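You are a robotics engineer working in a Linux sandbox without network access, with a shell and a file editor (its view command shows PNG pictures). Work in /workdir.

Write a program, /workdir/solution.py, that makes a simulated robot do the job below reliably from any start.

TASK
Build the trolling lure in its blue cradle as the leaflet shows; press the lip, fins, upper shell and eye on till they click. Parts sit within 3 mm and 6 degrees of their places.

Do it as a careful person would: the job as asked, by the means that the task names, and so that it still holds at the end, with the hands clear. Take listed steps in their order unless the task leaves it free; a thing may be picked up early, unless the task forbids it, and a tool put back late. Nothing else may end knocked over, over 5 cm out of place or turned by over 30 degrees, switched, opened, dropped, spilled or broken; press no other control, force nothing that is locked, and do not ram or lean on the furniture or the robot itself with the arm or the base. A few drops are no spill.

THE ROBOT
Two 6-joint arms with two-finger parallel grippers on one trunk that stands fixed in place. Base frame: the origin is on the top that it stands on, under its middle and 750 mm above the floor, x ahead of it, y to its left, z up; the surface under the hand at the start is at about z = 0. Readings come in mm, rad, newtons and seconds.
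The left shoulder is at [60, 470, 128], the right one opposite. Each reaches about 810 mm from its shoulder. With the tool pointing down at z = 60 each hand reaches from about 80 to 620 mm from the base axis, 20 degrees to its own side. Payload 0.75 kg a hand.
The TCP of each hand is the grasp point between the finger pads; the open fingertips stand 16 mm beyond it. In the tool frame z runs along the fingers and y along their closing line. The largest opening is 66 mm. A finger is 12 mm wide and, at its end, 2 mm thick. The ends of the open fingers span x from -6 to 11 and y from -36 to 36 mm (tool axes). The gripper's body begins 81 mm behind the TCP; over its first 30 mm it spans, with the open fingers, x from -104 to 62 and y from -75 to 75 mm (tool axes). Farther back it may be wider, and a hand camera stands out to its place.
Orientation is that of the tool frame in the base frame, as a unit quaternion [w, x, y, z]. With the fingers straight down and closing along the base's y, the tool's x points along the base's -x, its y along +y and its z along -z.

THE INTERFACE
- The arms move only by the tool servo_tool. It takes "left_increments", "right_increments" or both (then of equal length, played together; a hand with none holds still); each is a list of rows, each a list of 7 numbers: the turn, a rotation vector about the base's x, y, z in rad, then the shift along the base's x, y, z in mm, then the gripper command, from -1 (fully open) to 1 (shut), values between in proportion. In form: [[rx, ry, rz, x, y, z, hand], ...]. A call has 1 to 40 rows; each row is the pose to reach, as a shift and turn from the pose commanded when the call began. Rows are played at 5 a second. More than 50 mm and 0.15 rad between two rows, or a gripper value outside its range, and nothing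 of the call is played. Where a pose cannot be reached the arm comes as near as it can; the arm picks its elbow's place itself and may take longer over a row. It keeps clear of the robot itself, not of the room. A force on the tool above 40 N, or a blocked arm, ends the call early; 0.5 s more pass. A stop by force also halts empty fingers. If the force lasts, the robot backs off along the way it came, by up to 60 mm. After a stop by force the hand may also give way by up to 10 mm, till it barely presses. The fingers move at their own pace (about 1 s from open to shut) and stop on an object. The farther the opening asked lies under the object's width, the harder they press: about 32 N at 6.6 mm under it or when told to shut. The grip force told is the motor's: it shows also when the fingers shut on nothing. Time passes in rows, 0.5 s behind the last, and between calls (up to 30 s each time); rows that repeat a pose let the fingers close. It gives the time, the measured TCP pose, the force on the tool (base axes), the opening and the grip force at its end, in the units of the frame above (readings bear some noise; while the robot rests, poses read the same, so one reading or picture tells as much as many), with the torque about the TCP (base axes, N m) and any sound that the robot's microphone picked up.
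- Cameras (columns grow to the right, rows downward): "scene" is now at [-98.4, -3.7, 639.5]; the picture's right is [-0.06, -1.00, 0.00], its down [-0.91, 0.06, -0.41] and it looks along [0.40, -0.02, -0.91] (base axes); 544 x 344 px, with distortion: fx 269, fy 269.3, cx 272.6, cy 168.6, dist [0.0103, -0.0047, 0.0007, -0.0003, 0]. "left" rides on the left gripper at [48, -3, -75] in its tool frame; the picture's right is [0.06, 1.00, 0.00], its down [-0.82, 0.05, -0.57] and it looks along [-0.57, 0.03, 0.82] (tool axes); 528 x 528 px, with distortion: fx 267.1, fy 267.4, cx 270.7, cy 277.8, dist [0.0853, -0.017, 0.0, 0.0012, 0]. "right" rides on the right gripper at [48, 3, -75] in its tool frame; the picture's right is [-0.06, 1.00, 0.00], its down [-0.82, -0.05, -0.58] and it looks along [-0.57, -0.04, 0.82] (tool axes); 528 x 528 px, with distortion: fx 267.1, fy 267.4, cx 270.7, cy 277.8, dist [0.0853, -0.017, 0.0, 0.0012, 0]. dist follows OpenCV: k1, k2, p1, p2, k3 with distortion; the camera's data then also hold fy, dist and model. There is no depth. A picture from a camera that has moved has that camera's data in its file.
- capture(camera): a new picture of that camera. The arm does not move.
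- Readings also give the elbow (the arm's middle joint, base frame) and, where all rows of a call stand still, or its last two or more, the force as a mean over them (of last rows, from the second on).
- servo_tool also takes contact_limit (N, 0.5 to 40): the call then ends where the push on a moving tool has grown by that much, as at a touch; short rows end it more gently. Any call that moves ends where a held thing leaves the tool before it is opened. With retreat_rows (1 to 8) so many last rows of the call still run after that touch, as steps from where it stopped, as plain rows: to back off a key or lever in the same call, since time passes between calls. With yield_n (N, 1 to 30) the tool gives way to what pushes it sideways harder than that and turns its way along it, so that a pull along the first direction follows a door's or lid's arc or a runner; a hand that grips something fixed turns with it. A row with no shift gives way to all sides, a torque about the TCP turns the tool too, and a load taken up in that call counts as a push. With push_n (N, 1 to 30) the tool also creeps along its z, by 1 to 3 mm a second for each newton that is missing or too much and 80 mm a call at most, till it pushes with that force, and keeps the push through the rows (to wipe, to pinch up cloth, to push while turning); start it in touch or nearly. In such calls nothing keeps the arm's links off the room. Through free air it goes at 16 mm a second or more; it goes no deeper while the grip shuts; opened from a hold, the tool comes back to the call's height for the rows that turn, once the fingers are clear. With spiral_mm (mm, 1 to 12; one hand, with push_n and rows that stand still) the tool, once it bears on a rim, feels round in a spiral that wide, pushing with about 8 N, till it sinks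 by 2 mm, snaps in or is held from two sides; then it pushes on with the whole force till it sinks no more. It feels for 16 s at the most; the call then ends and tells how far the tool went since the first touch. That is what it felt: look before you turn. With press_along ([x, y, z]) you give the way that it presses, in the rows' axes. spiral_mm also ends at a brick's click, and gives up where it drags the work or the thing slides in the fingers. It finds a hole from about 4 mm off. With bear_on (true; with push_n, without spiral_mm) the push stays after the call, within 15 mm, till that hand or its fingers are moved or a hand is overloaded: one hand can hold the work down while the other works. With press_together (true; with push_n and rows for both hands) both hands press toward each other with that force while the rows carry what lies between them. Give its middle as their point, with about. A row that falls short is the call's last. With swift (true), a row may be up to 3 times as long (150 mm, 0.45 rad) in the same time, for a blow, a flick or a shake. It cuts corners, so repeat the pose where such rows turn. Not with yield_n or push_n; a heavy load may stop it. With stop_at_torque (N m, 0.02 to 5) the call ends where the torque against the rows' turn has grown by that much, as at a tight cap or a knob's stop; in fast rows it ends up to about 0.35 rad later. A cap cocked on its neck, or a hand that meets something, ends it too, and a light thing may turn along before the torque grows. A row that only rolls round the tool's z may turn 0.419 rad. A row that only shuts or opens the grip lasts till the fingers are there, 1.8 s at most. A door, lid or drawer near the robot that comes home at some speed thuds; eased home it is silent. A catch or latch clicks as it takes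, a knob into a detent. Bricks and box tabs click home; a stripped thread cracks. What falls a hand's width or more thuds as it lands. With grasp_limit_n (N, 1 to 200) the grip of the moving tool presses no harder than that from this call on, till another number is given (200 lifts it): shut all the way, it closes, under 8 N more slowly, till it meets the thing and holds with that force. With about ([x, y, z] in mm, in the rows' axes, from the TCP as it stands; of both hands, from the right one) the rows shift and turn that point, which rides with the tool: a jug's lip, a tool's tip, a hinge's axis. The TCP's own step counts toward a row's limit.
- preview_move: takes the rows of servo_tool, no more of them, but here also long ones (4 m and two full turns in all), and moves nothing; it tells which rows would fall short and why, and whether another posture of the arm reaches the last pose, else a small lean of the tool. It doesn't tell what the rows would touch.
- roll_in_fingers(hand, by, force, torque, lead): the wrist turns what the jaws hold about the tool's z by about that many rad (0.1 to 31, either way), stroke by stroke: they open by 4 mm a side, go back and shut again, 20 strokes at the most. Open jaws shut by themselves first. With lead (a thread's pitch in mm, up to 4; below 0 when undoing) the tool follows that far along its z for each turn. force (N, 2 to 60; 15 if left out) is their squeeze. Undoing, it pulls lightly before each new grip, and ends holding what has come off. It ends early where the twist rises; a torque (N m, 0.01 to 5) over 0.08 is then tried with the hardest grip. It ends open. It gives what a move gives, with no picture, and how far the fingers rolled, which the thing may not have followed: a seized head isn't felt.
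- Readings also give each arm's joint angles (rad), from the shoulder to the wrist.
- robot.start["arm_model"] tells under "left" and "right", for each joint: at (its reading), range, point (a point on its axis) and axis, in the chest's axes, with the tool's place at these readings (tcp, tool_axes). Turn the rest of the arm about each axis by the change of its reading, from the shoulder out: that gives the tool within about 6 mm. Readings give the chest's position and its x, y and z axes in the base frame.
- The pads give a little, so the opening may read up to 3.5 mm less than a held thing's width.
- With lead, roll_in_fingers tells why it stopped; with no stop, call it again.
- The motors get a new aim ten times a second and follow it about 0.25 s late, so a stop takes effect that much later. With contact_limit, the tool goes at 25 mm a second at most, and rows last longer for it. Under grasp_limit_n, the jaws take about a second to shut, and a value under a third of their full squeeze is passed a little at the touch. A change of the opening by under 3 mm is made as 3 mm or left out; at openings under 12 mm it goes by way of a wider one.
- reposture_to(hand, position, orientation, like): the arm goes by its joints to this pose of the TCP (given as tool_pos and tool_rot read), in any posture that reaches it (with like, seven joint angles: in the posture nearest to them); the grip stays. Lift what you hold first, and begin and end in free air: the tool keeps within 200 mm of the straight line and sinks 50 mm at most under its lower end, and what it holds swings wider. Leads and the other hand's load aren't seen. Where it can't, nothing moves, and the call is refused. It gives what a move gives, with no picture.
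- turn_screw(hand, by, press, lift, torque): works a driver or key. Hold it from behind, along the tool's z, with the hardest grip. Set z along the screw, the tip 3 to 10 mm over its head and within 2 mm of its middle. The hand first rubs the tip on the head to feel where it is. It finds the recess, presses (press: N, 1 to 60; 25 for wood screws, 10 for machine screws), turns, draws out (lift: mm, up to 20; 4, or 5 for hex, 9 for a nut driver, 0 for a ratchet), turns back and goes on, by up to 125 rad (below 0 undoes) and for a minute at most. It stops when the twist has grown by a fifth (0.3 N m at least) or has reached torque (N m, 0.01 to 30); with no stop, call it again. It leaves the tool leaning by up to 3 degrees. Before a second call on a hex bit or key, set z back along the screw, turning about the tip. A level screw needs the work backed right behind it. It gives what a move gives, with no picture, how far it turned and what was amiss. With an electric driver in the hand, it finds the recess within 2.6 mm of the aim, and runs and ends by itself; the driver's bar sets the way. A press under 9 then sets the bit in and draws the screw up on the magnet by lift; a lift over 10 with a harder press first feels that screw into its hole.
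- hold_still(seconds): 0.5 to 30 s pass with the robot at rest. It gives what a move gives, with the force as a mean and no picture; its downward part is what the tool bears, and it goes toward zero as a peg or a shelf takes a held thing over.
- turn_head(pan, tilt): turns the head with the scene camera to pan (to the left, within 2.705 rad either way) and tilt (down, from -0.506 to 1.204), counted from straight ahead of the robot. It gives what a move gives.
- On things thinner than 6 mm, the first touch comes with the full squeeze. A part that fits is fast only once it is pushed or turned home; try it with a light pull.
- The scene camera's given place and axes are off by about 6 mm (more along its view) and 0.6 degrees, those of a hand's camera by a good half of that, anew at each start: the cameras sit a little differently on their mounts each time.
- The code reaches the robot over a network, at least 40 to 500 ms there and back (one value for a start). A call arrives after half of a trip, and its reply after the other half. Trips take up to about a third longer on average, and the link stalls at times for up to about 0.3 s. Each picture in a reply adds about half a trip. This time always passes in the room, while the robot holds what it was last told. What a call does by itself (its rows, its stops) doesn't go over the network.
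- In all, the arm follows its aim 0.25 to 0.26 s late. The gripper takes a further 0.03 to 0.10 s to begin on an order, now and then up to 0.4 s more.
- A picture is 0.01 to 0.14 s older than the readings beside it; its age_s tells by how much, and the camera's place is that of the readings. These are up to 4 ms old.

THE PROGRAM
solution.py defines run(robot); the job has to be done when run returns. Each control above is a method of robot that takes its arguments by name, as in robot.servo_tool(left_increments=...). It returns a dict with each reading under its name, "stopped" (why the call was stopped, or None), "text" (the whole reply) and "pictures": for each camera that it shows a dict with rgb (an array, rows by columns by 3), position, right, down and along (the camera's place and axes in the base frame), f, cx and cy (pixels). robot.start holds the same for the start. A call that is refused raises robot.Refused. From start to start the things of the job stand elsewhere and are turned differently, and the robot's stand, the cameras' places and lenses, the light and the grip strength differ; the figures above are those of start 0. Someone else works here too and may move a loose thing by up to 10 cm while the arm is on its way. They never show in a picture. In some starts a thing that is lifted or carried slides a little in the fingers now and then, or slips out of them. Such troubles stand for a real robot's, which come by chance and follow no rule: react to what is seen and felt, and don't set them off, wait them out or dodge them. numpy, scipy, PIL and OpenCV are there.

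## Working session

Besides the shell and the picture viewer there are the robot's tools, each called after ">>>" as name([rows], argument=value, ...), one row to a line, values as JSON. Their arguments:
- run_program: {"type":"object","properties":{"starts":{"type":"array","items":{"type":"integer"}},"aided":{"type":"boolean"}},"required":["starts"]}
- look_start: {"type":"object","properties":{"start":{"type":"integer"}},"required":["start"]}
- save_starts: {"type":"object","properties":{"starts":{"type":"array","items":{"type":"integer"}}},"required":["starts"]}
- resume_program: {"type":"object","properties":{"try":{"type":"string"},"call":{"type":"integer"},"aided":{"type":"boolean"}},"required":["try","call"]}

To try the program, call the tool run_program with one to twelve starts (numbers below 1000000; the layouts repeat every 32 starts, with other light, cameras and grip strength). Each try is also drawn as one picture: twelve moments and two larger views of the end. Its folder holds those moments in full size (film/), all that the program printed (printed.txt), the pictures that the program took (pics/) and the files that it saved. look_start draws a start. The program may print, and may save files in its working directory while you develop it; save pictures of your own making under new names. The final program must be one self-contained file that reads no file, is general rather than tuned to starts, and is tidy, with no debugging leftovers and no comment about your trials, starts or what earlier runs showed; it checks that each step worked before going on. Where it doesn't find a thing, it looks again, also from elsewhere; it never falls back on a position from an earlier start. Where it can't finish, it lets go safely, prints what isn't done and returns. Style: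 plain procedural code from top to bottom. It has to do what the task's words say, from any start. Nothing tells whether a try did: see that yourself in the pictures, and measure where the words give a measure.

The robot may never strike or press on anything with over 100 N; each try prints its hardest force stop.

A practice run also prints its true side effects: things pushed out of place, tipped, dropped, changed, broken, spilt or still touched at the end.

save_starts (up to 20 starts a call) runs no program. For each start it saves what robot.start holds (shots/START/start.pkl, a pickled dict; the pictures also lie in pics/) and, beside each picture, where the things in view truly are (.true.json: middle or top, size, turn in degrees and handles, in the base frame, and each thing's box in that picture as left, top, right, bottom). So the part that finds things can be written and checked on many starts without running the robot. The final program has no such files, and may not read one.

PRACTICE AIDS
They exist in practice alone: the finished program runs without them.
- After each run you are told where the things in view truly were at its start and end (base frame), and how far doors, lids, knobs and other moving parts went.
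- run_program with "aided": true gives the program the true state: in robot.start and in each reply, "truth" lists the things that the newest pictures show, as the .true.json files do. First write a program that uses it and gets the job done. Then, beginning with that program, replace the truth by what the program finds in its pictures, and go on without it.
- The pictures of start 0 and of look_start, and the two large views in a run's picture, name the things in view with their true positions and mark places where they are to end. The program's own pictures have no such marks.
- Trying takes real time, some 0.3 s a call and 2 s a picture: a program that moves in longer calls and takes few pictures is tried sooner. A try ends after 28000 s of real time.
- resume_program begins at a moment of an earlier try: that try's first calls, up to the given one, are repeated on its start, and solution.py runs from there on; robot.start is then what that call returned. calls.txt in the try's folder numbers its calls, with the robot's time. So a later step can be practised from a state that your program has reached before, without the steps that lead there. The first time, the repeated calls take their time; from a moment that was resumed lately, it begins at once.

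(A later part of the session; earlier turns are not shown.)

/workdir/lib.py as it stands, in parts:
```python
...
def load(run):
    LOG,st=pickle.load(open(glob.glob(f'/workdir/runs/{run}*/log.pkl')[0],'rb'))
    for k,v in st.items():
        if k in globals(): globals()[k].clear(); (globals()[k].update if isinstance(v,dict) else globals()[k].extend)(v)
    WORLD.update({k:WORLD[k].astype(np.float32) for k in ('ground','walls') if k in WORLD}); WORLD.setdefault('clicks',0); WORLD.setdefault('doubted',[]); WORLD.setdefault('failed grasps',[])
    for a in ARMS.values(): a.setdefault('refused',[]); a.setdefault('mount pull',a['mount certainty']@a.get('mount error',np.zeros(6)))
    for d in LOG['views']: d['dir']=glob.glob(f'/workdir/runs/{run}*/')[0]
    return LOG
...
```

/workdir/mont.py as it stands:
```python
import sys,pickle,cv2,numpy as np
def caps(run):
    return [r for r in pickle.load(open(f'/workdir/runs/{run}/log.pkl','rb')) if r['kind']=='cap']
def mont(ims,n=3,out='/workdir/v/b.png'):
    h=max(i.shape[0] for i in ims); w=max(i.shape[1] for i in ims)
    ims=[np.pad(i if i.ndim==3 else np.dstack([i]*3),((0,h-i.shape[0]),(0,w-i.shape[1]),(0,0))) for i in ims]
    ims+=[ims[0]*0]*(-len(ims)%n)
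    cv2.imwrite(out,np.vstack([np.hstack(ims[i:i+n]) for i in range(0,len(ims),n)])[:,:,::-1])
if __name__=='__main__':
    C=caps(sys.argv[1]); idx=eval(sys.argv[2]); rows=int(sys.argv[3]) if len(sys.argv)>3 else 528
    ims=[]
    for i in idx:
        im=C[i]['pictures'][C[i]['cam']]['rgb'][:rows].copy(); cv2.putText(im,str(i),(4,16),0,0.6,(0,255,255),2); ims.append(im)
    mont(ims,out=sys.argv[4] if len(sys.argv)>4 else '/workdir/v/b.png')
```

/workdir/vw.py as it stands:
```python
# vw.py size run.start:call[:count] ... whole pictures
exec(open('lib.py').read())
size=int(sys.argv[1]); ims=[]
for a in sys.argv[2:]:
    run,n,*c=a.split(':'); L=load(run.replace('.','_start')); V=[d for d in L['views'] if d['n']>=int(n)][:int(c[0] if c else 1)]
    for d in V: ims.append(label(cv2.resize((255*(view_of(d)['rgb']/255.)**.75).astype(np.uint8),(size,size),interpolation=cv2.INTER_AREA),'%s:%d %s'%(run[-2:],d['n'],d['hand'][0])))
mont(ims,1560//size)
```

>>> run_program(starts=[32,34,35,39,41,43,65,68,70,72,78,101], aided=true)

```text
start 32: the program ran to its end; ended at 1701 s after 1109 calls; force stops 0; side effects: none; picture: runs/034_start32/film.png
truly, at the start (base frame, mm): lower lure shell middle [318.0, 79.0, 24.0], turned -90.0 degrees; lead ballast weight middle [79.0, 189.0, 21.0], turned -161.0 degrees; lead ballast weight middle [77.0, 232.0, 21.0], turned 12.0 degrees; brass ballast weight middle [266.0, 190.0, 20.0], turned 122.0 degrees; brass ballast weight middle [257.0, 248.0, 20.0], turned -20.0 degrees; rattle ball middle [246.0, 99.0, 16.0], turned -28.0 degrees; rattle ball middle [275.0, -48.0, 16.0], turned -9.0 degrees; hook swivel middle [240.0, 38.0, 23.0], turned -90.0 degrees; hook swivel middle [240.0, -24.0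, 23.0], turned -90.0 degrees; hook swivel middle [240.0, -86.0, 23.0], turned -90.0 degrees; diving lip middle [205.0, -220.0, 26.0], turned 158.0 degrees; tail fin middle [74.0, -274.0, 12.0], turned 28.0 degrees; back fin middle [239.0, -281.0, 22.0], turned -172.0 degrees; belly fin middle [52.0, -129.0, 4.0], turned 143.0 degrees; upper lure shell middle [318.0, -190.0, 30.0], turned -90.0 degrees; lure eye middle [193.0, -399.0, 7.0], turned 156.0 degrees
truly, at the end (base frame, mm): lower lure shell middle [146.0, -48.0, 34.0], turned -90.0 degrees; diving lip middle [121.0, 54.0, 44.0], turned -90.0 degrees; tail fin middle [146.0, -162.0, 44.0], turned -90.0 degrees; back fin middle [174.0, -75.0, 44.0], turned -89.0 degrees; belly fin middle [127.0, -130.0, 44.0], turned -91.0 degrees; upper lure shell middle [146.0, -48.0, 54.0], turned -90.0 degrees; lure eye middle [151.0, 32.0, 62.0], turned 49.0 degrees; steel parts dish middle [479.0, 550.0, 21.0], turned 90.0 degrees; lure work board middle [218.0, -50.0, 15.0], turned -90.0 degrees; leaflet middle [488.0, -50.0, 133.0], turned -90.0 degrees; paint box middle [299.0, -740.0, 8.0], turned -175.0 degrees; lure cradle middle [146.0, -47.0, 26.0], turned -90.0 degrees
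missing {}
calls 1109 pics 238 sim t 1700 real 2910 cpu 166

start 34: the program ran to its end; ended at 1617 s after 981 calls; force stops 0; side effects: none; picture: runs/034_start34/film.png
truly, at the start (base frame, mm): lower lure shell middle [318.0, 129.0, 24.0], turned -90.0 degrees; lead ballast weight middle [86.0, 285.0, 21.0], turned -32.0 degrees; lead ballast weight middle [191.0, 165.0, 21.0], turned 180.0 degrees; brass ballast weight middle [149.0, 322.0, 10.0], turned 98.0 degrees; brass ballast weight middle [131.0, 280.0, 20.0], turned -166.0 degrees; rattle ball middle [266.0, 328.0, 6.0], turned -143.0 degrees; rattle ball middle [268.0, 201.0, 16.0], turned -90.0 degrees; rattle ball middle [212.0, 100.0, 16.0], turned 168.0 degrees; hook swivel middle [240.0, 88.0, 23.0], turned -90.0 degrees; hook swivel middle [240.0, 26.0, 23.0], turned -90.0 degrees; hook swivel middle [240.0, -36.0, 23.0], turned -90.0 degrees; diving lip middle [246.0, -133.0, 31.0], turned -130.0 degrees; tail fin middle [53.0, -229.0, 9.0], turned -10.0 degrees; back fin middle [195.0, -262.0, 24.0], turned -173.0 degrees; belly fin middle [170.0, -158.0, 14.0], turned -79.0 degrees; upper lure shell middle [318.0, -140.0, 30.0], turned -90.0 degrees
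truly, at the end (base frame, mm): lower lure shell middle [146.0, 2.0, 34.0], turned -90.0 degrees; diving lip middle [121.0, 104.0, 44.0], turned -90.0 degrees; tail fin middle [146.0, -112.0, 44.0], turned -90.0 degrees; back fin middle [174.0, -25.0, 44.0], turned -90.0 degrees; belly fin middle [127.0, -79.0, 44.0], turned -90.0 degrees; upper lure shell middle [146.0, 2.0, 54.0], turned -90.0 degrees; lure eye middle [151.0, 82.0, 62.0], turned -87.0 degrees; leaflet middle [494.0, 95.0, 133.0], turned -89.0 degrees; paint box middle [299.0, -690.0, 8.0], turned -175.0 degrees; steel parts dish middle [479.0, 600.0, 21.0], turned 90.0 degrees; lure work board middle [218.0, 0.0, 15.0], turned -90.0 degrees; lure cradle middle [146.0, 3.0, 26.0], turned -90.0 degrees; tall glass middle [501.0, -701.0, 75.0], turned 90.0 degrees
missing {}
calls 981 pics 225 sim t 1616 real 2603 cpu 156

start 35: the program ran to its end; ended at 1412 s after 891 calls; force stops 0; side effects: none; picture: runs/034_start35/film.png
truly, at the start (base frame, mm): lower lure shell middle [418.0, 129.0, 24.0], turned -90.0 degrees; lead ballast weight middle [239.0, 266.0, 21.0], turned -90.0 degrees; lead ballast weight middle [166.0, 194.0, 11.0], turned 41.0 degrees; brass ballast weight middle [353.0, 268.0, 20.0], turned 116.0 degrees; brass ballast weight middle [194.0, 236.0, 20.0], turned -23.0 degrees; rattle ball middle [326.0, 220.0, 24.0], turned -90.0 degrees; rattle ball middle [349.0, 169.0, 16.0], turned -19.0 degrees; hook swivel middle [340.0, 88.0, 23.0], turned -90.0 degrees; hook swivel middle [340.0, 26.0, 23.0], turned -90.0 degrees; hook swivel middle [340.0, -36.0, 23.0], turned -90.0 degrees; diving lip middle [346.0, -133.0, 31.0], turned -130.0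 degrees; tail fin middle [221.0, -272.0, 24.0], turned 144.0 degrees; back fin middle [312.0, -307.0, 14.0], turned 81.0 degrees; belly fin middle [164.0, -141.0, 9.0], turned -128.0 degrees; upper lure shell middle [418.0, -140.0, 30.0], turned -90.0 degrees; lure eye middle [399.0, -277.0, 17.0], turned 70.0 degrees
truly, at the end (base frame, mm): lower lure shell middle [246.0, 1.0, 34.0], turned -90.0 degrees; diving lip middle [221.0, 103.0, 44.0], turned -90.0 degrees; tail fin middle [246.0, -113.0, 44.0], turned -89.0 degrees; back fin middle [274.0, -25.0, 44.0], turned -89.0 degrees; belly fin middle [227.0, -80.0, 44.0], turned -91.0 degrees; upper lure shell middle [246.0, 1.0, 54.0], turned -90.0 degrees; lure eye middle [251.0, 81.0, 62.0], turned -34.0 degrees; paint box middle [399.0, -690.0, 8.0], turned -175.0 degrees; lure cradle middle [246.0, 3.0, 26.0], turned -90.0 degrees; steel parts dish middle [579.0, 600.0, 21.0], turned 90.0 degrees; lure work board middle [318.0, 0.0, 15.0], turned -90.0 degrees; art brush middle [584.0, -687.0, 126.0], turned 140.0 degrees; art brush middle [595.0, -681.0, 126.0], turned 108.0 degrees
missing {}
calls 891 pics 212 sim t 1412 real 2296 cpu 119

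start 39: the program ran to its end; ended at 2974 s after 1577 calls; force stops 0; side effects: none; picture: runs/034_start39/film.png
truly, at the start (base frame, mm): lower lure shell middle [468.0, 179.0, 24.0], turned -90.0 degrees; lead ballast weight middle [233.0, 255.0, 21.0], turned 38.0 degrees; lead ballast weight middle [421.0, 321.0, 21.0], turned 51.0 degrees; brass ballast weight middle [225.0, 100.0, 20.0], turned -31.0 degrees; brass ballast weight middle [532.0, 287.0, 5.0], turned -91.0 degrees; rattle ball middle [470.0, 321.0, 16.0], turned -44.0 degrees; rattle ball middle [391.0, 240.0, 16.0], turned -169.0 degrees; rattle ball middle [389.0, 185.0, 16.0], turned 31.0 degrees; hook swivel middle [390.0, 138.0, 23.0], turned -90.0 degrees; hook swivel middle [390.0, 76.0, 23.0], turned -90.0 degrees; hook swivel middle [390.0, 14.0, 23.0], turned -90.0 degrees; diving lip middle [348.0, -160.0, 26.0], turned 107.0 degrees; tail fin middle [208.0, -22.0, 9.0], turned -9.0 degrees; back fin middle [467.0, -248.0, 14.0], turned 40.0 degrees; belly fin middle [253.0, -210.0, 23.0], turned 104.0 degrees; upper lure shell middle [468.0, -90.0, 30.0], turned -90.0 degrees
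truly, at the end (base frame, mm): lower lure shell middle [296.0, 52.0, 34.0], turned -90.0 degrees; hook swivel middle [299.0, 154.0, 44.0], turned 90.0 degrees; hook swivel middle [274.0, 116.0, 44.0], turned 180.0 degrees; hook swivel middle [280.0, 0.0, 44.0], turned 180.0 degrees; diving lip middle [260.0, -114.0, 26.0], turned -130.0 degrees; tail fin middle [296.0, -62.0, 44.0], turned -90.0 degrees; back fin middle [324.0, 25.0, 44.0], turned -90.0 degrees; belly fin middle [277.0, -29.0, 44.0], turned -92.0 degrees; upper lure shell middle [296.0, 52.0, 54.0], turned -90.0 degrees; lure eye middle [301.0, 132.0, 62.0], turned 138.0 degrees; lure cradle middle [296.0, 53.0, 26.0], turned -90.0 degrees; paint box middle [449.0, -640.0, 8.0], turned -175.0 degrees; lure work board middle [368.0, 50.0, 15.0], turned -90.0 degrees
missing {}
lip FAILED; calls 1577 pics 331 sim t 2973 real 3861 cpu 230

start 41: the program ran to its end; ended at 1548 s after 916 calls; force stops 0; side effects: none; picture: runs/034_start41/film.png
truly, at the start (base frame, mm): lower lure shell middle [318.0, 179.0, 24.0], turned -90.0 degrees; lead ballast weight middle [129.0, 236.0, 21.0], turned -1.0 degrees; lead ballast weight middle [64.0, 147.0, 11.0], turned 1.0 degrees; brass ballast weight middle [220.0, 370.0, 5.0], turned -1.0 degrees; brass ballast weight middle [133.0, 338.0, 20.0], turned -13.0 degrees; rattle ball middle [320.0, 355.0, 16.0], turned -62.0 degrees; hook swivel middle [240.0, 138.0, 23.0], turned -90.0 degrees; hook swivel middle [240.0, 76.0, 23.0], turned -90.0 degrees; hook swivel middle [240.0, 14.0, 23.0], turned -90.0 degrees; diving lip middle [223.0, -120.0, 26.0], turned 72.0 degrees; tail fin middle [97.0, -223.0, 19.0], turned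 79.0 degrees; back fin middle [208.0, -311.0, 4.0], turned -53.0 degrees; belly fin middle [137.0, -126.0, 14.0], turned 51.0 degrees; upper lure shell middle [318.0, -90.0, 30.0], turned -90.0 degrees; lure eye middle [237.0, -206.0, 17.0], turned 94.0 degrees; leaflet middle [491.0, 14.0, 133.0], turned -89.0 degrees
truly, at the end (base frame, mm): lower lure shell middle [146.0, 51.0, 34.0], turned -90.0 degrees; hook swivel middle [148.0, 153.0, 44.0], turned 90.0 degrees; diving lip middle [121.0, 153.0, 44.0], turned -90.0 degrees; tail fin middle [146.0, -63.0, 44.0], turned -90.0 degrees; back fin middle [174.0, 24.0, 44.0], turned -90.0 degrees; belly fin middle [127.0, -30.0, 44.0], turned -91.0 degrees; upper lure shell middle [146.0, 51.0, 54.0], turned -90.0 degrees; lure eye middle [151.0, 131.0, 62.0], turned -57.0 degrees; paint box middle [299.0, -640.0, 8.0], turned -175.0 degrees; art brush middle [484.0, -637.0, 126.0], turned 140.0 degrees; art brush middle [495.0, -631.0, 126.0], turned 108.0 degrees; art brush middle [479.0, -654.0, 126.0], turned -172.0 degrees; lure work board middle [218.0, 50.0, 15.0], turned -90.0 degrees; art brush middle [486.0, -665.0, 125.0], turned -175.0 degrees; lure cradle middle [146.0, 53.0, 26.0], turned -90.0 degrees; steel parts dish middle [479.0, 650.0, 21.0], turned 90.0 degrees
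missing {}
calls 916 pics 218 sim t 1548 real 2323 cpu 116

start 43: the program ran to its end; ended at 1423 s after 891 calls; force stops 0; side effects: none; picture: runs/034_start43/film.png
truly, at the start (base frame, mm): lower lure shell middle [468.0, 29.0, 24.0], turned -90.0 degrees; lead ballast weight middle [455.0, 167.0, 21.0], turned -162.0 degrees; lead ballast weight middle [350.0, 86.0, 21.0], turned -12.0 degrees; brass ballast weight middle [368.0, 227.0, 10.0], turned 32.0 degrees; brass ballast weight middle [375.0, 196.0, 20.0], turned -72.0 degrees; rattle ball middle [376.0, 120.0, 24.0], turned -90.0 degrees; rattle ball middle [395.0, 79.0, 16.0], turned 115.0 degrees; hook swivel middle [390.0, -12.0, 23.0], turned -90.0 degrees; hook swivel middle [390.0, -74.0, 23.0], turned -90.0 degrees; hook swivel middle [390.0, -136.0, 23.0], turned -90.0 degrees; diving lip middle [378.0, -250.0, 26.0], turned -151.0 degrees; tail fin middle [216.0, -275.0, 9.0], turned 78.0 degrees; back fin middle [345.0, -452.0, 4.0], turned -75.0 degrees; belly fin middle [331.0, -311.0, 14.0], turned -42.0 degrees; upper lure shell middle [468.0, -240.0, 30.0], turned -90.0 degrees; lure eye middle [385.0, -371.0, 17.0], turned 50.0 degrees
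truly, at the end (base frame, mm): lower lure shell middle [296.0, -99.0, 34.0], turned -90.0 degrees; hook swivel middle [279.0, -151.0, 44.0], turned 180.0 degrees; hook swivel middle [273.0, -35.0, 44.0], turned -180.0 degrees; hook swivel middle [297.0, 3.0, 44.0], turned 91.0 degrees; diving lip middle [271.0, 3.0, 44.0], turned -90.0 degrees; tail fin middle [296.0, -212.0, 44.0], turned -90.0 degrees; back fin middle [324.0, -125.0, 44.0], turned -88.0 degrees; belly fin middle [277.0, -180.0, 44.0], turned -90.0 degrees; upper lure shell middle [296.0, -99.0, 54.0], turned -90.0 degrees; lure eye middle [301.0, -19.0, 62.0], turned -89.0 degrees; lure cradle middle [296.0, -97.0, 26.0], turned -90.0 degrees; lure work board middle [368.0, -100.0, 15.0], turned -90.0 degrees; steel parts dish middle [629.0, 500.0, 21.0], turned 90.0 degrees
missing {}
calls 891 pics 204 sim t 1423 real 2377 cpu 126

start 65: the program ran to its end; ended at 1690 s after 902 calls; force stops 0; side effects: none; picture: runs/034_start65/film.png
truly, at the start (base frame, mm): lower lure shell middle [318.0, 179.0, 24.0], turned -90.0 degrees; lead ballast weight middle [160.0, 295.0, 21.0], turned 25.0 degrees; lead ballast weight middle [357.0, 308.0, 21.0], turned 18.0 degrees; brass ballast weight middle [316.0, 320.0, 20.0], turned -152.0 degrees; brass ballast weight middle [159.0, 238.0, 20.0], turned 2.0 degrees; rattle ball middle [257.0, 349.0, 16.0], turned -132.0 degrees; rattle ball middle [370.0, 185.0, 6.0], turned 178.0 degrees; rattle ball middle [230.0, 191.0, 16.0], turned 136.0 degrees; hook swivel middle [240.0, 138.0, 23.0], turned -90.0 degrees; hook swivel middle [240.0, 76.0, 23.0], turned -90.0 degrees; hook swivel middle [240.0, 14.0, 23.0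], turned -90.0 degrees; diving lip middle [208.0, -107.0, 26.0], turned 103.0 degrees; tail fin middle [113.0, -207.0, 24.0], turned -90.0 degrees; back fin middle [202.0, -185.0, 19.0], turned -104.0 degrees; belly fin middle [96.0, -145.0, 14.0], turned 48.0 degrees; upper lure shell middle [318.0, -90.0, 30.0], turned -90.0 degrees
truly, at the end (base frame, mm): lower lure shell middle [146.0, 51.0, 34.0], turned -90.0 degrees; hook swivel middle [123.0, 115.0, 44.0], turned -180.0 degrees; hook swivel middle [148.0, 153.0, 44.0], turned 91.0 degrees; diving lip middle [121.0, 153.0, 44.0], turned -90.0 degrees; tail fin middle [146.0, -63.0, 44.0], turned -90.0 degrees; back fin middle [174.0, 24.0, 44.0], turned -89.0 degrees; belly fin middle [127.0, -30.0, 44.0], turned -92.0 degrees; upper lure shell middle [146.0, 51.0, 54.0], turned -90.0 degrees; lure eye middle [151.0, 131.0, 62.0], turned -76.0 degrees; paint box middle [299.0, -640.0, 8.0], turned -175.0 degrees; art brush middle [484.0, -638.0, 126.0], turned 140.0 degrees; art brush middle [494.0, -632.0, 126.0], turned 108.0 degrees; leaflet middle [494.0, 89.0, 133.0], turned -89.0 degrees; art brush middle [479.0, -655.0, 126.0], turned -172.0 degrees; lure work board middle [218.0, 50.0, 15.0], turned -90.0 degrees; lure cradle middle [146.0, 53.0, 26.0], turned -90.0 degrees
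missing {}
calls 902 pics 208 sim t 1690 real 2675 cpu 113

start 68: the program ran to its end; ended at 1364 s after 873 calls; force stops 0; side effects: none; picture: runs/034_start68/film.png
truly, at the start (base frame, mm): lower lure shell middle [318.0, 129.0, 24.0], turned -90.0 degrees; lead ballast weight middle [300.0, 257.0, 21.0], turned 109.0 degrees; lead ballast weight middle [138.0, 299.0, 21.0], turned -150.0 degrees; brass ballast weight middle [197.0, 195.0, 20.0], turned 141.0 degrees; brass ballast weight middle [81.0, 162.0, 20.0], turned -64.0 degrees; rattle ball middle [203.0, 166.0, 16.0], turned 151.0 degrees; rattle ball middle [270.0, 148.0, 16.0], turned -160.0 degrees; rattle ball middle [371.0, -59.0, 6.0], turned -145.0 degrees; hook swivel middle [240.0, 88.0, 23.0], turned -90.0 degrees; hook swivel middle [240.0, 26.0, 23.0], turned -90.0 degrees; hook swivel middle [240.0, -36.0, 23.0], turned -90.0 degrees; diving lip middle [246.0, -133.0, 31.0], turned -130.0 degrees; tail fin middle [137.0, -259.0, 14.0], turned -82.0 degrees; back fin middle [237.0, -316.0, 9.0], turned -174.0 degrees; belly fin middle [66.0, -97.0, 9.0], turned -144.0 degrees; upper lure shell middle [318.0, -140.0, 30.0], turned -90.0 degrees
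truly, at the end (base frame, mm): lower lure shell middle [146.0, 1.0, 34.0], turned -90.0 degrees; hook swivel middle [148.0, 103.0, 44.0], turned 90.0 degrees; hook swivel middle [123.0, 65.0, 44.0], turned 179.0 degrees; diving lip middle [121.0, 103.0, 44.0], turned -90.0 degrees; tail fin middle [146.0, -113.0, 44.0], turned -90.0 degrees; back fin middle [174.0, -26.0, 44.0], turned -90.0 degrees; belly fin middle [127.0, -80.0, 44.0], turned -90.0 degrees; upper lure shell middle [146.0, 1.0, 54.0], turned -90.0 degrees; lure eye middle [151.0, 81.0, 62.0], turned -166.0 degrees; steel parts dish middle [479.0, 600.0, 21.0], turned 90.0 degrees; paint box middle [299.0, -690.0, 8.0], turned -175.0 degrees; leaflet middle [490.0, 41.0, 133.0], turned -89.0 degrees; lure work board middle [218.0, 0.0, 15.0], turned -90.0 degrees; lure cradle middle [146.0, 3.0, 26.0], turned -90.0 degrees; tall glass middle [501.0, -701.0, 75.0], turned 90.0 degrees
missing {}
calls 873 pics 207 sim t 1364 real 2269 cpu 111

start 70: the program ran to its end; ended at 1430 s after 839 calls; force stops 0; side effects: none; picture: runs/034_start70/film.png
truly, at the start (base frame, mm): lower lure shell middle [318.0, 79.0, 24.0], turned -90.0 degrees; lead ballast weight middle [213.0, 236.0, 21.0], turned 2.0 degrees; lead ballast weight middle [182.0, 101.0, 21.0], turned -176.0 degrees; brass ballast weight middle [320.0, 208.0, 20.0], turned -160.0 degrees; brass ballast weight middle [78.0, -4.0, 20.0], turned 0.0 degrees; rattle ball middle [226.0, 170.0, 24.0], turned -90.0 degrees; rattle ball middle [295.0, -59.0, 16.0], turned 78.0 degrees; hook swivel middle [240.0, 38.0, 23.0], turned -90.0 degrees; hook swivel middle [240.0, -24.0, 23.0], turned -90.0 degrees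; hook swivel middle [240.0, -86.0, 23.0], turned -90.0 degrees; diving lip middle [227.0, -227.0, 26.0], turned -15.0 degrees; tail fin middle [152.0, -252.0, 24.0], turned -75.0 degrees; back fin middle [205.0, -380.0, 4.0], turned 170.0 degrees; belly fin middle [76.0, -238.0, 14.0], turned 151.0 degrees; upper lure shell middle [318.0, -190.0, 30.0], turned -90.0 degrees; leaflet middle [476.0, -92.0, 133.0], turned -90.0 degrees
truly, at the end (base frame, mm): lower lure shell middle [146.0, -48.0, 34.0], turned -90.0 degrees; hook swivel middle [123.0, 16.0, 44.0], turned 180.0 degrees; hook swivel middle [148.0, 54.0, 44.0], turned 90.0 degrees; diving lip middle [121.0, 54.0, 44.0], turned -90.0 degrees; tail fin middle [146.0, -162.0, 44.0], turned -90.0 degrees; back fin middle [174.0, -75.0, 44.0], turned -90.0 degrees; belly fin middle [127.0, -130.0, 44.0], turned -91.0 degrees; upper lure shell middle [146.0, -48.0, 54.0], turned -90.0 degrees; lure eye middle [151.0, 32.0, 62.0], turned 120.0 degrees; steel parts dish middle [479.0, 550.0, 21.0], turned 90.0 degrees; leaflet middle [476.0, -92.0, 133.0], turned -90.0 degrees; lure work board middle [218.0, -50.0, 15.0], turned -90.0 degrees; lure cradle middle [146.0, -47.0, 26.0], turned -90.0 degrees; paint box middle [299.0, -740.0, 8.0], turned -175.0 degrees
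missing {}
calls 839 pics 198 sim t 1430 real 2368 cpu 118

start 72: the program ran to its end; ended at 1478 s after 886 calls; force stops 0; side effects: none; picture: runs/034_start72/film.png
truly, at the start (base frame, mm): lower lure shell middle [418.0, 29.0, 24.0], turned -90.0 degrees; lead ballast weight middle [177.0, -19.0, 21.0], turned 94.0 degrees; lead ballast weight middle [326.0, 151.0, 21.0], turned -52.0 degrees; brass ballast weight middle [151.0, 174.0, 5.0], turned -88.0 degrees; brass ballast weight middle [304.0, 203.0, 20.0], turned 92.0 degrees; rattle ball middle [294.0, 58.0, 16.0], turned -91.0 degrees; rattle ball middle [346.0, 63.0, 16.0], turned -72.0 degrees; rattle ball middle [364.0, 93.0, 16.0], turned 115.0 degrees; hook swivel middle [340.0, -12.0, 23.0], turned -90.0 degrees; hook swivel middle [340.0, -74.0, 23.0], turned -90.0 degrees; hook swivel middle [340.0, -136.0, 23.0], turned -90.0 degrees; diving lip middle [332.0, -220.0, 29.0], turned -94.0 degrees; tail fin middle [213.0, -357.0, 24.0], turned -90.0 degrees; back fin middle [305.0, -399.0, 14.0], turned 62.0 degrees; belly fin middle [220.0, -280.0, 14.0], turned 44.0 degrees; upper lure shell middle [418.0, -240.0, 30.0], turned -90.0 degrees
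truly, at the end (base frame, mm): lower lure shell middle [246.0, -98.0, 34.0], turned -90.0 degrees; hook swivel middle [229.0, -150.0, 44.0], turned -180.0 degrees; hook swivel middle [224.0, -34.0, 44.0], turned -180.0 degrees; hook swivel middle [248.0, 4.0, 44.0], turned 90.0 degrees; diving lip middle [221.0, 5.0, 44.0], turned -91.0 degrees; tail fin middle [246.0, -211.0, 44.0], turned -89.0 degrees; back fin middle [274.0, -125.0, 44.0], turned -90.0 degrees; belly fin middle [227.0, -179.0, 44.0], turned -91.0 degrees; upper lure shell middle [246.0, -98.0, 54.0], turned -90.0 degrees; lure eye middle [251.0, -18.0, 62.0], turned 5.0 degrees; lure cradle middle [246.0, -96.0, 26.0], turned -90.0 degrees; lure work board middle [318.0, -100.0, 15.0], turned -90.0 degrees; steel parts dish middle [579.0, 500.0, 21.0], turned 90.0 degrees
missing {}
calls 886 pics 202 sim t 1478 real 2386 cpu 118

start 78: the program ran to its end; ended at 1520 s after 952 calls; force stops 0; side effects: none; picture: runs/034_start78/film.png
truly, at the start (base frame, mm): lower lure shell middle [318.0, 129.0, 24.0], turned -90.0 degrees; lead ballast weight middle [99.0, 239.0, 21.0], turned -161.0 degrees; lead ballast weight middle [191.0, 292.0, 21.0], turned 26.0 degrees; brass ballast weight middle [252.0, 284.0, 20.0], turned 167.0 degrees; brass ballast weight middle [283.0, 304.0, 20.0], turned -131.0 degrees; rattle ball middle [293.0, 187.0, 16.0], turned -167.0 degrees; rattle ball middle [268.0, 131.0, 16.0], turned -41.0 degrees; hook swivel middle [240.0, 88.0, 23.0], turned -90.0 degrees; hook swivel middle [240.0, 26.0, 23.0], turned -90.0 degrees; hook swivel middle [240.0, -36.0, 23.0], turned -90.0 degrees; diving lip middle [247.0, -142.0,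 26.0], turned 141.0 degrees; tail fin middle [161.0, -263.0, 19.0], turned 178.0 degrees; back fin middle [192.0, -358.0, 4.0], turned -16.0 degrees; belly fin middle [63.0, -172.0, 9.0], turned -139.0 degrees; upper lure shell middle [318.0, -140.0, 30.0], turned -90.0 degrees; leaflet middle [494.0, -12.0, 133.0], turned -92.0 degrees
truly, at the end (base frame, mm): lower lure shell middle [146.0, 1.0, 34.0], turned -90.0 degrees; hook swivel middle [123.0, 66.0, 44.0], turned 180.0 degrees; hook swivel middle [148.0, 103.0, 44.0], turned 90.0 degrees; diving lip middle [121.0, 104.0, 44.0], turned -90.0 degrees; tail fin middle [146.0, -112.0, 44.0], turned -90.0 degrees; back fin middle [174.0, -25.0, 44.0], turned -89.0 degrees; belly fin middle [127.0, -80.0, 44.0], turned -92.0 degrees; upper lure shell middle [146.0, 1.0, 54.0], turned -90.0 degrees; lure eye middle [151.0, 81.0, 62.0], turned 169.0 degrees; steel parts dish middle [479.0, 600.0, 21.0], turned 90.0 degrees; paint box middle [299.0, -690.0, 8.0], turned -175.0 degrees; art brush middle [484.0, -688.0, 126.0], turned 140.0 degrees; art brush middle [494.0, -682.0, 126.0], turned 108.0 degrees; lure work board middle [218.0, 0.0, 15.0], turned -90.0 degrees; lure cradle middle [146.0, 3.0, 26.0], turned -90.0 degrees; leaflet middle [494.0, -12.0, 133.0], turned -92.0 degrees
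missing {}
calls 952 pics 236 sim t 1520 real 2353 cpu 126

start 101: the program ran to its end; ended at 1580 s after 977 calls; force stops 0; side effects: none; picture: runs/034_start101/film.png
truly, at the start (base frame, mm): lower lure shell middle [318.0, 179.0, 24.0], turned -90.0 degrees; lead ballast weight middle [65.0, 103.0, 11.0], turned -116.0 degrees; lead ballast weight middle [117.0, 211.0, 21.0], turned 63.0 degrees; brass ballast weight middle [96.0, 306.0, 20.0], turned 59.0 degrees; brass ballast weight middle [78.0, 24.0, 20.0], turned -99.0 degrees; rattle ball middle [270.0, 334.0, 16.0], turned 9.0 degrees; rattle ball middle [370.0, 277.0, 6.0], turned -42.0 degrees; rattle ball middle [245.0, 232.0, 16.0], turned -5.0 degrees; hook swivel middle [240.0, 138.0, 23.0], turned -90.0 degrees; hook swivel middle [240.0, 76.0, 23.0], turned -90.0 degrees; hook swivel middle [240.0, 14.0, 23.0], turned -90.0 degrees; diving lip middle [246.0, -83.0, 31.0], turned -130.0 degrees; tail fin middle [66.0, -146.0, 10.0], turned 52.0 degrees; back fin middle [191.0, -281.0, 7.0], turned -63.0 degrees; belly fin middle [172.0, -174.0, 14.0], turned 115.0 degrees; upper lure shell middle [318.0, -90.0, 30.0], turned -90.0 degrees
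truly, at the end (base frame, mm): lower lure shell middle [146.0, 52.0, 34.0], turned -90.0 degrees; hook swivel middle [147.0, 154.0, 44.0], turned 91.0 degrees; hook swivel middle [123.0, 117.0, 44.0], turned -180.0 degrees; diving lip middle [121.0, 154.0, 44.0], turned -90.0 degrees; tail fin middle [146.0, -62.0, 44.0], turned -90.0 degrees; back fin middle [174.0, 25.0, 44.0], turned -90.0 degrees; belly fin middle [127.0, -29.0, 44.0], turned -91.0 degrees; upper lure shell middle [146.0, 52.0, 54.0], turned -90.0 degrees; lure eye middle [151.0, 132.0, 62.0], turned -160.0 degrees; paint box middle [299.0, -640.0, 8.0], turned -175.0 degrees; art brush middle [484.0, -637.0, 126.0], turned 140.0 degrees; art brush middle [495.0, -631.0, 126.0], turned 108.0 degrees; art brush middle [479.0, -654.0, 126.0], turned -172.0 degrees; lure work board middle [218.0, 50.0, 15.0], turned -90.0 degrees; lure cradle middle [146.0, 53.0, 26.0], turned -90.0 degrees; steel parts dish middle [479.0, 650.0, 21.0], turned 90.0 degrees
missing {}
calls 977 pics 212 sim t 1580 real 2600 cpu 104
```

```bash
cd /workdir; python3 sm.py 034 . odd | cut -c1-420
```

```text
101 262 brass 1: L0.8 w9.4@276 mmmm h3.0 s.46 s.46 T-79,-27,44,-167,0
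101 485 swivel 1: L1.3 w8.5@503 mmmm h0.7 s.74 s.74 T-94,66,44,-179,0
101 605 lip 0: L1.5 w1.8@634 mmm h7.4 <stoppedinrow3(> f1.5 p12 <snap> p15 T-97,105,44,-90,0
101 718 back fin 0: R1.4 w7.6@737 mm h1.1 p24 s.53 s.53 POKE1.0 p21 <snap> p24 T-44,-25,44,-90,0
101 831 upper shell 0: s.49 s.49 s.51 s.51 s.57 s.57 s.41 s.41 s.46 s.46 s.74 s.74 s.91 s.91 s.91 s.91 s.91 s.91 s.67 s.67 R0.8 w52.2@861 mmm h9.7 <stoppedinrow3(> f4.7 p24 s.67 s.67 POKE-0.1 p30 <snap> T-72,2,54,-90,0
32 68 lower shell 0: L1.2 w51.8@86 mmmmm h1.7 T-72,2,34,-90,0
32 373 ball 1: R0.6 w10.2@391 mmmm h3.6 s.87 s.87 T-61,36,44,-69,2
32 610 lip 0: R1.5 w1.8@624 mmmmm h7.8 <stoppedinrow3(> f1.6 p24 s.43 s.43 POKE1.0 p12 <snap> p15 T-97,104,44,-90,1
32 717 belly fin 0: Rr55. w7.6@737 <stoppedinrow6(> {down [-133.3 -34.7 69.3] r[-15.1 21.9 25.6] [} SSS Rr44. w8.1@777 <stoppedinrow18> {down [-1.6 0.6 81.6] r[-1. 1.3 1.1] [ 0.5 -1.} S R0.7 w7.6@808 mmmm h3.8 <[0.0,-0.7,0.2]> <snap> f2.5 T-91,-80,44,-91,0
32 909 tail fin 0: R0.4 w8.0@925 mm h1.6 p24 s.66 s.66 POKE1.0 p18 <snap> p21 T-72,-111,44,-90,0
32 966 upper shell 0: s.53 s.53 s.55 s.55 s.52 s.52 s.75 s.75 s.80 s.80 s.91 s.91 s.91 s.91 s.91 s.91 s.66 s.66 s.54 s.54 R0.0 w52.4@998 mmmm h1.5 p21 <snap> p24 T-72,2,54,-90,0
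34 441 swivel 1: L1.3 w8.5@456 <stoppedinrow2(> {LOST swivel@[-94.8 63.3 79.9] s0.72} s.26 s.26 S {strayed swivel@[-107.6 66.6 26.9] s0.50 [-24. 12} L1.8 w8.5@496 mm h-0.8 s.51 s.51 T-94,66,44,180,0
34 520 swivel 2: Linf SSSS L6.9 w8.5@550 {down [ 0.4 1.1 -0.7] r[-1.4 -0.9 0.5] [ 3.1 -} L1.8 w8.5@579 mm h-0.9 s.46 s.46 T-88,-50,44,180,180
34 659 belly fin 0: R0.9 w7.9@683 mm h4.4 <stoppedinrow3(> f1.3 p21 <snap> p24 T-91,-80,44,-90,0
34 825 upper shell 0: s.56 s.56 s.56 s.56 s.42 s.42 s.54 s.54 s.73 s.73 s.91 s.91 s.91 s.91 s.91 s.91 s.75 s.75 s.58 s.58 R0.2 w52.6@851 mm h5.1 p24 s.68 s.68 POKE0.3 p27 <snap> p30 T-72,1,54,-90,0
34 906 eye 0: R1.4 w12.4@926 mm h0.6 p24 s.65 s.65 POKE1.3 p15 <snap> p18 T-67,82,62,-87,0
35 611 back fin 0: R0.8 w7.5@624 mmmm h1.9 p24 s.18 s.14 {strayed back fin@[-44.8 -22.8 45. ] s0.64 [-0.4 } R0.6 w7.5@691 mm h0.8 p24 s.68 s.68 POKE0.7 p24 <snap> p27 T-44,-24,44,-89,0
39 234 brass 1: Lr17. w9.4@264 {down [-3.3 2.7 -0.3] r[ 0.1 -0.4 -0.4] [-2.1 } S L0.1 w9.6@294 mm h1.6 s.50 s.50 T-79,-27,44,-167,180
39 573 lip 0: L5.0 w11.6@588 Rr11. w1.8@610 {down [ 1.4 -1.2 -0.9] r[ 1.3 -0.7 -0.4] [-0.8} Rr17. w1.8@640 {down [-2.8 -6.1 -1.2] r[ 1.5 -1.1 -0. ] [ 0.1} Rr59. c.28 Rr22. w1.8@687 {down [-0.7 -1.8 -0.5] r[ 0.7 -0.3 -0. ] [-0.7} Rr29. w1.8@716 {down [ 1.4 -1.1 -1.1] r[ 2.2 -1.4 -0.1] [ 0. } Rr34. w1.8@749 {down [-1.6 -1.9 -1.2] r[ 1.7 -0.8 -0.3] [-1.3} Rr40. w1.8@779 {down [-1.5 -1.7 -0.2] r[ 0.7 -0.1 0. ] [-0.1 } Rr
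39 1194 belly fin 0: R1.3 c.20 R1.8 w7.6@1221 mm h1.0 p18 <snap> p21 T-91,-80,44,-92,0
39 1253 back fin 0: R1.6 w8.0@1274 mmmm h2.1 p24 s.67 s.67 POKE2.6 p21 <snap> p24 T-44,-25,44,-90,0
39 1337 tail fin 0: R0.1 w7.6@1351 mmmmm h1.8 p24 s.75 s.75 POKE1.3 p21 <snap> p24 T-72,-111,44,-90,0
39 1491 eye 0: R4.2 w12.4@1514 mm h0.9 p24 s.52 s.52 POKE1.8 p24 <snap> p27 T-67,82,62,138,0
41 241 brass 1: L13. w20.5@252 Lr21. w20.5@276 Lr21. w9.5@303 {down [-0.8 2.4 -1.4] r[ 0.5 -0.4 -0.1] [-1.8 } L4.8 w9.5@340 mmm h1.9 s.55 s.55 T-79,-28,44,59,0
41 374 ball 0: L0.2 w10.3@390 mmm h4.5 s.00 s.83 T-62,61,44,-28,62
43 220 brass 0: L1.5 w9.6@237 mmmm h2.5 s.51 s.51 T-82,-6,44,63,0
43 679 back fin 0: R0.8 w7.6@694 mm h3.3 <stoppedinrow3(> f1.3 p21 <snap> p24 T-44,-24,44,-88,0
65 68 lower shell 0: L0.8 w51.9@86 mmmm h2.1 T-72,2,34,-90,0
65 575 lip 0: L1.9 w1.8@594 mmmm h6.5 <stoppedinrow3(> f0.6 p21 <snap> p24 T-97,104,44,-90,0
65 638 belly fin 0: R0.7 w7.5@655 mmmm h0.8 p18 <snap> p21 T-91,-80,44,-92,0
68 68 lower shell 0: L0.9 w51.7@85 mmmm h0.6 T-72,2,34,-90,0
68 421 swivel 0: L0.2 w8.4@439 mmmm h0.6 s.55 s.55 T-70,104,44,90,0
68 757 upper shell 0: s.61 s.61 s.71 s.71 s.49 s.49 s.52 s.52 s.50 s.50 s.91 s.91 s.91 s.91 s.91 s.91 s.70 s.70 s.74 s.74 R0.2 w52.8@782 mmm h5.6 p24 s.68 s.68 POKE-1.0 p24 <snap> p27 T-72,1,54,-90,0
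70 543 lip 0: R1.5 w1.9@556 mm h6.8 <stoppedinrow3(> f0.4 p18 <snap> p21 T-97,104,44,-90,0
70 722 upper shell 0: s.91 s.91 s.58 s.58 s.57 s.57 s.51 s.51 s.46 s.46 s.51 s.51 s.91 s.91 s.75 s.75 s.87 s.87 s.75 s.75 R0.0 w52.5@745 mm h1.0 p21 <snap> p24 <pop> s.69 s.69 POKE-0.3 p24 <snap> p27 T-72,2,54,-90,0
72 620 belly fin 0: R0.8 w7.5@636 mm h5.9 <stoppedinrow3(> f1.6 p24 s.66 s.66 POKE1.7 p21 <snap> p24 T-91,-78,44,-92,0
72 818 eye 0: R0.1 w12.3@835 mm h6.5 <stoppedinrow3(> f2.9 p24 s.39 s.39 POKE1.1 p12 <snap> p15 T-67,82,62,5,0
78 334 ball 2: L5.3 w0.0@355 SSSSSSSSS L7.7 w10.1@455 mm h4.2 s.87 s.87 T-62,11,44,-64,170
78 664 belly fin 0: R1.3 w7.6@684 mmm h1.7 p24 s.65 s.65 POKE1.1 p21 <snap> p24 T-91,-80,44,-92,0
78 889 eye 0: R1.8 w12.6@908 mmmm h0.9 p15 <snap> p18 T-67,81,62,169,0
```

```bash
cd /workdir; sed -n '/===== lip/,/===== belly/p' runs/034_start39/trace.txt | grep -E " (plan|confirm|at|lifted|search) " | cut -c1-130 | head -60; python3 sm.py 0 lip | grep -E "^(7|39|71) " | cut -c1-200
```

```text
573 plan left lip@[ -19.1 -210.3 25.7] s0.76 False 5.09
581 confirm lip@[ -19.1 -210.3 25.7] s0.76 lip@[ -18.7 -211.6 24.8] s0.35
588 at left [ -2. -33.4 -38. ] r[-0.5 -0.5 2.3] lean 37 10.75
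588 lifted 11.60
597 plan right lip@[ -19.4 -210.3 25.8] s0.84 True 11.01
603 confirm lip@[ -19.4 -210.3 25.8] s0.84 lip@[ -19.2 -210.4 26.4] s0.68
608 at right [ 0. -0.1 0. ] r[1.2 0.6 0.3] lean 2 10.95
610 lifted 1.80
625 plan right lip@[-104.7 -163.3 25.7] s0.94 True 17.02
633 confirm lip@[-104.7 -163.3 25.7] s0.94 lip@[-104.4 -162.6 26.4] s0.85
638 at right [ 0. 0.3 -0.3] r[ 0.8 -1.2 0.1] lean 1 16.95
640 lifted 1.80
652 plan right lip@[-108.1 -168. 37.6] s0.89 True 59.28
660 confirm lip@[-108.1 -168. 37.6] s0.89 lip@[-107.9 -166.9 36.1] s0.28
664 plan right lip@[-108.2 -167.4 25.7] s0.75 True 22.98
672 confirm lip@[-108.2 -167.4 25.7] s0.75 lip@[-108.1 -167.2 26.1] s0.80
685 at right [-0.4 -0.6 -0.3] r[ 1.1 -0.9 0.4] lean 2 22.95
687 lifted 1.80
699 plan right lip@[-105.9 -163.3 31.1] s0.90 True 29.06
708 confirm lip@[-105.9 -163.3 31.1] s0.90 lip@[-105.7 -163.5 26.2] s0.76
714 at right [-0.1 -0. 0. ] r[0.1 0.3 0.2] lean 1 28.98
716 lifted 1.80
731 plan right lip@[-103.8 -162.1 25.7] s0.93 True 34.99
739 confirm lip@[-103.8 -162.1 25.7] s0.93 lip@[-103.7 -161.9 26.1] s0.82
747 at right [-0.2 0.2 0.3] r[ 0.6 -1.1 0.3] lean 1 34.95
749 lifted 1.80
763 plan right lip@[-107. -163.6 25.7] s0.93 True 40.99
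771 confirm lip@[-107. -163.6 25.7] s0.93 lip@[-106.9 -162.8 26.4] s0.77
777 at right [ 0.4 -0.1 0.9] r[ 0.4 -1.2 0.6] lean 1 40.95
779 lifted 1.80
792 plan right lip@[-106.8 -163.3 31.6] s0.93 True 47.02
800 confirm lip@[-106.8 -163.3 31.6] s0.93 lip@[-106.6 -162.8 26.2] s0.76
805 at right [-0.3 -0.2 -0.7] r[ 0.4 -0.4 -0.1] lean 1 46.96
807 lifted 1.80
820 plan right lip@[-106. -163.3 31. ] s0.94 True 53.05
829 confirm lip@[-106. -163.3 31. ] s0.94 lip@[-105.8 -163.5 26. ] s0.76
838 at right [ 0.1 -0.3 0.1] r[ 0. -0.1 0.2] lean 1 52.97
840 lifted 1.80
854 plan right lip@[-102.5 -162.5 28.5] s0.93 True 94.19
862 confirm lip@[-102.5 -162.5 28.5] s0.93 lip@[-102.3 -160.8 29.8] s0.33
866 search lip 5 False {}
866 plan right lip@[-102.5 -160.4 25.7] s0.62 True 58.99
874 confirm lip@[-102.5 -160.4 25.7] s0.62 lip@[-102.5 -160.2 26.4] s0.64
884 at right [0.1 0.3 0.1] r[ 0.5 -0.6 0.5] lean 1 58.95
886 lifted 1.80
900 plan left lip@[-105.8 -160.3 33.2] s0.86 False 2.66
908 confirm lip@[-105.8 -160.3 33.2] s0.86 lip@[-105.7 -158.5 31.7] s0.28
913 search lip 5 False {}
913 plan right lip@[-105.7 -161.9 25.7] s0.56 True 65.01
921 confirm lip@[-105.7 -161.9 25.7] s0.56 lip@[-105.7 -161.7 26.4] s0.66
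927 at right [-0.1 -0.4 -0.6] r[ 0.3 -0.3 0.1] lean 1 64.95
929 lifted 1.80
942 plan right lip@[-107.3 -166.6 25.7] s0.93 True 70.99
950 confirm lip@[-107.3 -166.6 25.7] s0.93 lip@[-107.2 -166.1 26.3] s0.81
959 at right [0. 0.1 0. ] r[ 0.7 -0.8 0.4] lean 1 70.95
961 lifted 1.80
973 plan right lip@[-106.4 -173.6 32.5] s0.86 False 11.10
979 confirm lip@[-106.4 -173.6 32.5] s0.86 lip@[-106.6 -170.7 34.2] s0.21
983 search lip 5 False {}
983 plan right lip@[-106.5 -164.5 25.8] s0.63 True 76.99
39 580 lip 0: Linf SSSSS Linf S Linf S Linf S Linf S Linf S Linf S Linf S
39 572 lip 0: L5.0 w1.8@594 mm h1.9 p24 s.64 POKE0.2 p30 s.68 POKE0.5 p30 s.65 {unclicked } L3.1 w1.8@679 mmm h7.1 <stoppedinrow3(> f0.0 p12 <snap> p15 T-97,104,44,-89,0
39 573 lip 0: L5.0 w11.6@588 Rr11. w1.8@610 {down [ 1.4 -1.2 -0.9] r[ 1.3 -0.7 -0.4] [-0.8} Rr17. w1.8@640 {down [-2.8 -6.1 -1.2] r[ 1.5 -1.1 -0. ] [ 0.1} Rr59. c.28 Rr22. w1.8@687 {down [-0.7 -1.8 -0
```

```bash
cd /workdir; cat > t66.py <<'E'
exec(open('lib.py').read())
L=load('034_start39')
for n,name,k,r in L['calls']:
    if 573<=n<=590 and 't' in r:
        inc=[(a,b) for a,b in k.items() if a.endswith('increments')]
        print(n,inc and (inc[0][0][0],inc[0][1][1],np.round(inc[0][1][2],2)),np.round(r['left_tool_pos']),np.round(r['left_joint angles'],2),np.round(r['left_ft_force']),' '.join(l for l in r['text'].split('\n') if not l.startswith(('left','right','chest','head','t:','truth')))[:200])
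E
python3 t66.py
```

```text
574 ('l', 4, array([-0.  , -0.  , -0.  , -0.52, -1.64, 22.3 ,  0.64])) [294.  -8. 102.] [ 1.14  0.61  0.    1.1  -0.06  1.37  1.06] [ 1.  0. -3.] 
575 ('l', 38, array([ -0.92,   0.32,   2.36,  38.02, -83.2 , -28.26,   0.64])) [333. -93.  99.] [ 1.25  0.71  0.    1.05 -0.53  0.96 -2.35] [ 0. -2.  2.] 
576 ('l', 5, array([ -0.07,  -0.01,  -0.03,  -0.47,   1.43, -35.43,   0.64])) [330. -93.  58.] [ 1.25  0.71  0.    1.21 -0.6   0.76 -2.24] [ 1. -3.  1.] 
578 ('r', 24, array([   0.84,    0.27,   -1.26,   95.78, -431.18,  116.85,   -1.  ])) [330. -93.  57.] [ 1.25  0.71  0.    1.21 -0.6   0.76 -2.24] [ 1. -2.  0.] 
579 ('l', 6, array([  0.01,   0.  ,   0.01, -61.75, -66.62,   7.63,   0.64])) [ 319. -108.   62.] [ 1.28  0.75  0.    1.13 -0.6   0.82 -2.24] [-2.  7. -0.] 
580 ('r', 22, array([   0.8 ,    0.18,   -1.18,   45.91, -405.05,  112.86,   -1.  ])) [ 319. -108.   62.] [ 1.28  0.75  0.    1.13 -0.6   0.82 -2.24] [-2.  6.  0.] 
581 ('l', 5, array([ -0.  ,   0.  ,   0.01, -12.35, -32.91, -15.51,   0.64])) [ 319. -109.   62.] [ 1.28  0.75  0.    1.13 -0.6   0.82 -2.24] [-1.  6.  0.] 
582 ('r', 22, array([   0.8 ,    0.18,   -1.18,   45.71, -404.85,  112.46,   -1.  ])) [ 319. -109.   62.] [ 1.28  0.75  0.    1.12 -0.6   0.82 -2.24] [-1.  5.  0.] 
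583 ('l', 5, array([ -0.01,   0.01,   0.04, -11.36, -34.94, -18.35,   0.64])) [ 319. -109.   62.] [ 1.28  0.75  0.    1.12 -0.59  0.82 -2.24] [-2.  6. -0.] 
584 ('l', 9, array([ -0.01,   0.01,   0.04,  -6.42, -37.34, -25.52,   0.64])) [ 319. -109.   62.] [ 1.28  0.75  0.    1.12 -0.59  0.82 -2.24] [-1.  5. -0.] 
585 ('l', 15, array([  0.  ,   0.  ,   0.  ,  -2.41, -39.99, -30.25,   0.64])) [ 319. -109.   62.] [ 1.28  0.75  0.    1.12 -0.59  0.82 -2.24] [-1.  5. -1.] 
586 ('l', 16, array([  0.  ,   0.  ,   0.  ,   0.26, -41.5 , -34.16,   0.64])) [ 318. -110.   62.] [ 1.28  0.75  0.    1.12 -0.59  0.82 -2.24] [-1.  4.  0.] 
587 ('l', 16, array([  0.  ,   0.  ,   0.  ,   1.97, -42.07, -36.72,   0.64])) [ 318. -110.   62.] [ 1.28  0.75  0.    1.12 -0.59  0.82 -2.24] [-2.  3.  0.] 
588 ('l', 17, array([  0.  ,   0.  ,   0.  ,   2.5 , -42.39, -37.4 ,   0.64])) [ 318. -110.   62.] [ 1.28  0.75  0.    1.12 -0.59  0.82 -2.24] [-1.  4.  0.] 
589 ('l', 3, array([0.  , 0.  , 0.  , 0.  , 0.  , 0.  , 0.45])) [ 318. -110.   62.] [ 1.28  0.75  0.    1.12 -0.59  0.82 -2.24] [-1.  3.  1.] 
590 ('l', 6, array([ 0.  ,  0.  ,  0.  , -5.77,  3.03, 13.15,  0.45])) [ 317. -109.   61.] [ 1.28  0.75  0.    1.12 -0.59  0.83 -2.24] [ 0. -1. -1.] 
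```

```bash
cd /workdir; cat > t66.py <<'E'
exec(open('lib.py').read())
L=load('034_start39')
for n,name,k,r in L['calls']:
    if n in (579,582,586): print(n,r['text'].split('\n')[0][:300],'|',[ (a,b) for a,b in r.items() if a in('stopped','heard')], np.round(r['right_tool_pos']),np.round(r['right_joint angles'],2), r['left_elbow'], r['right_elbow'])
    if n==579: print(r['text'][:900])
E
python3 t66.py; python3 vw.py 500 034.39:581:2; grep -n " 57[0-9] \|^57[0-9] \|^58[0-9] " runs/034_start39/trace.txt | cut -c1-140
```

```text
579 t: 1041.3 | [('stopped', None)] [228.  16.  79.] [ 1.48  0.97  0.    0.7  -0.7   1.9  -0.29] [130.9, 233.0, 308.0] [86.0, -190.0, 247.8]
t: 1041.3
left_tool_pos: [318.8, -108.2, 61.8]
left_tool_rot: [0.072, 0.887, -0.322, 0.322]
left_ft_force: [-1.6, 7.2, -0.1]
left_wrist_torque: [-0.11, -0.03, -0.08]
left_gripper_width: 11.6
left_grasp_force: 0.2
left_joint angles: [1.279, 0.747, 0.0, 1.127, -0.595, 0.817, -2.244]
left_elbow: [130.9, 233.0, 308.0]
left hand out of reach, approached as far as the arm can: row 2 (row 2: the arm would meet the other arm; short by 23.0 mm and 0.0 rad)
right_tool_pos: [227.9, 15.8, 79.0]
right_tool_rot: [-0.02, 0.685, -0.612, 0.395]
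right_ft_force: [0.1, 9.6, -0.7]
right_wrist_torque: [-0.1, -0.06, -0.03]
right_gripper_width: 66.0
right_grasp_force: 0.0
right_joint angles: [1.477, 0.972, 0.0, 0.705, -0.698, 1.902, -0.291]
right_elbow: [86.0, -190.0, 247.8]
left joints allow a turn about the tool's z of: [0.0, -5.236]
chest position: [-0.2, 0.3, 127.8]
chest axes: [[1.0, 0.0, 0.0], [0.0, 1.0, 
582 t: 1044.7 | [('stopped', None)] [228.  16.  80.] [ 1.48  0.97  0.    0.71 -0.7   1.9  -0.29] [130.9, 233.1, 306.8] [86.8, -190.2, 248.9]
586 t: 1048.6 | [('stopped', None)] [228.  16.  81.] [ 1.48  0.97  0.    0.71 -0.7   1.9  -0.29] [130.9, 232.0, 307.0] [87.2, -191.0, 249.0]
247:573 lure [-72. 2.6 44.2] r[ 0. -0.1 -0. ] 0.73
248:573 seat [-0. 0.1 0.2] r[ 0.2 0.7 -0.1] 0.59 2
249:573 seat [-0. 0.1 0.2] r[ 0.2 0.7 -0.1] 0.59 2
250:573 TRUE (array([-88., -50., 44.]), 180.0, 0) (array([-72., 2., 34.]), -90.0, 0)
251:573 ===== lip 0
252:573 MARK lip0 1025
253:573 plan left lip@[ -19.1 -210.3 25.7] s0.76 False 5.09
254:581 confirm lip@[ -19.1 -210.3 25.7] s0.76 lip@[ -18.7 -211.6 24.8] s0.35
255:581 rested [-0.2 1. 1.7] r[ 1.4 1.3 -0.5] 0.68 0.70
256:588 at left [ -2. -33.4 -38. ] r[-0.5 -0.5 2.3] lean 37 10.75
257:588 lifted 11.60
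```

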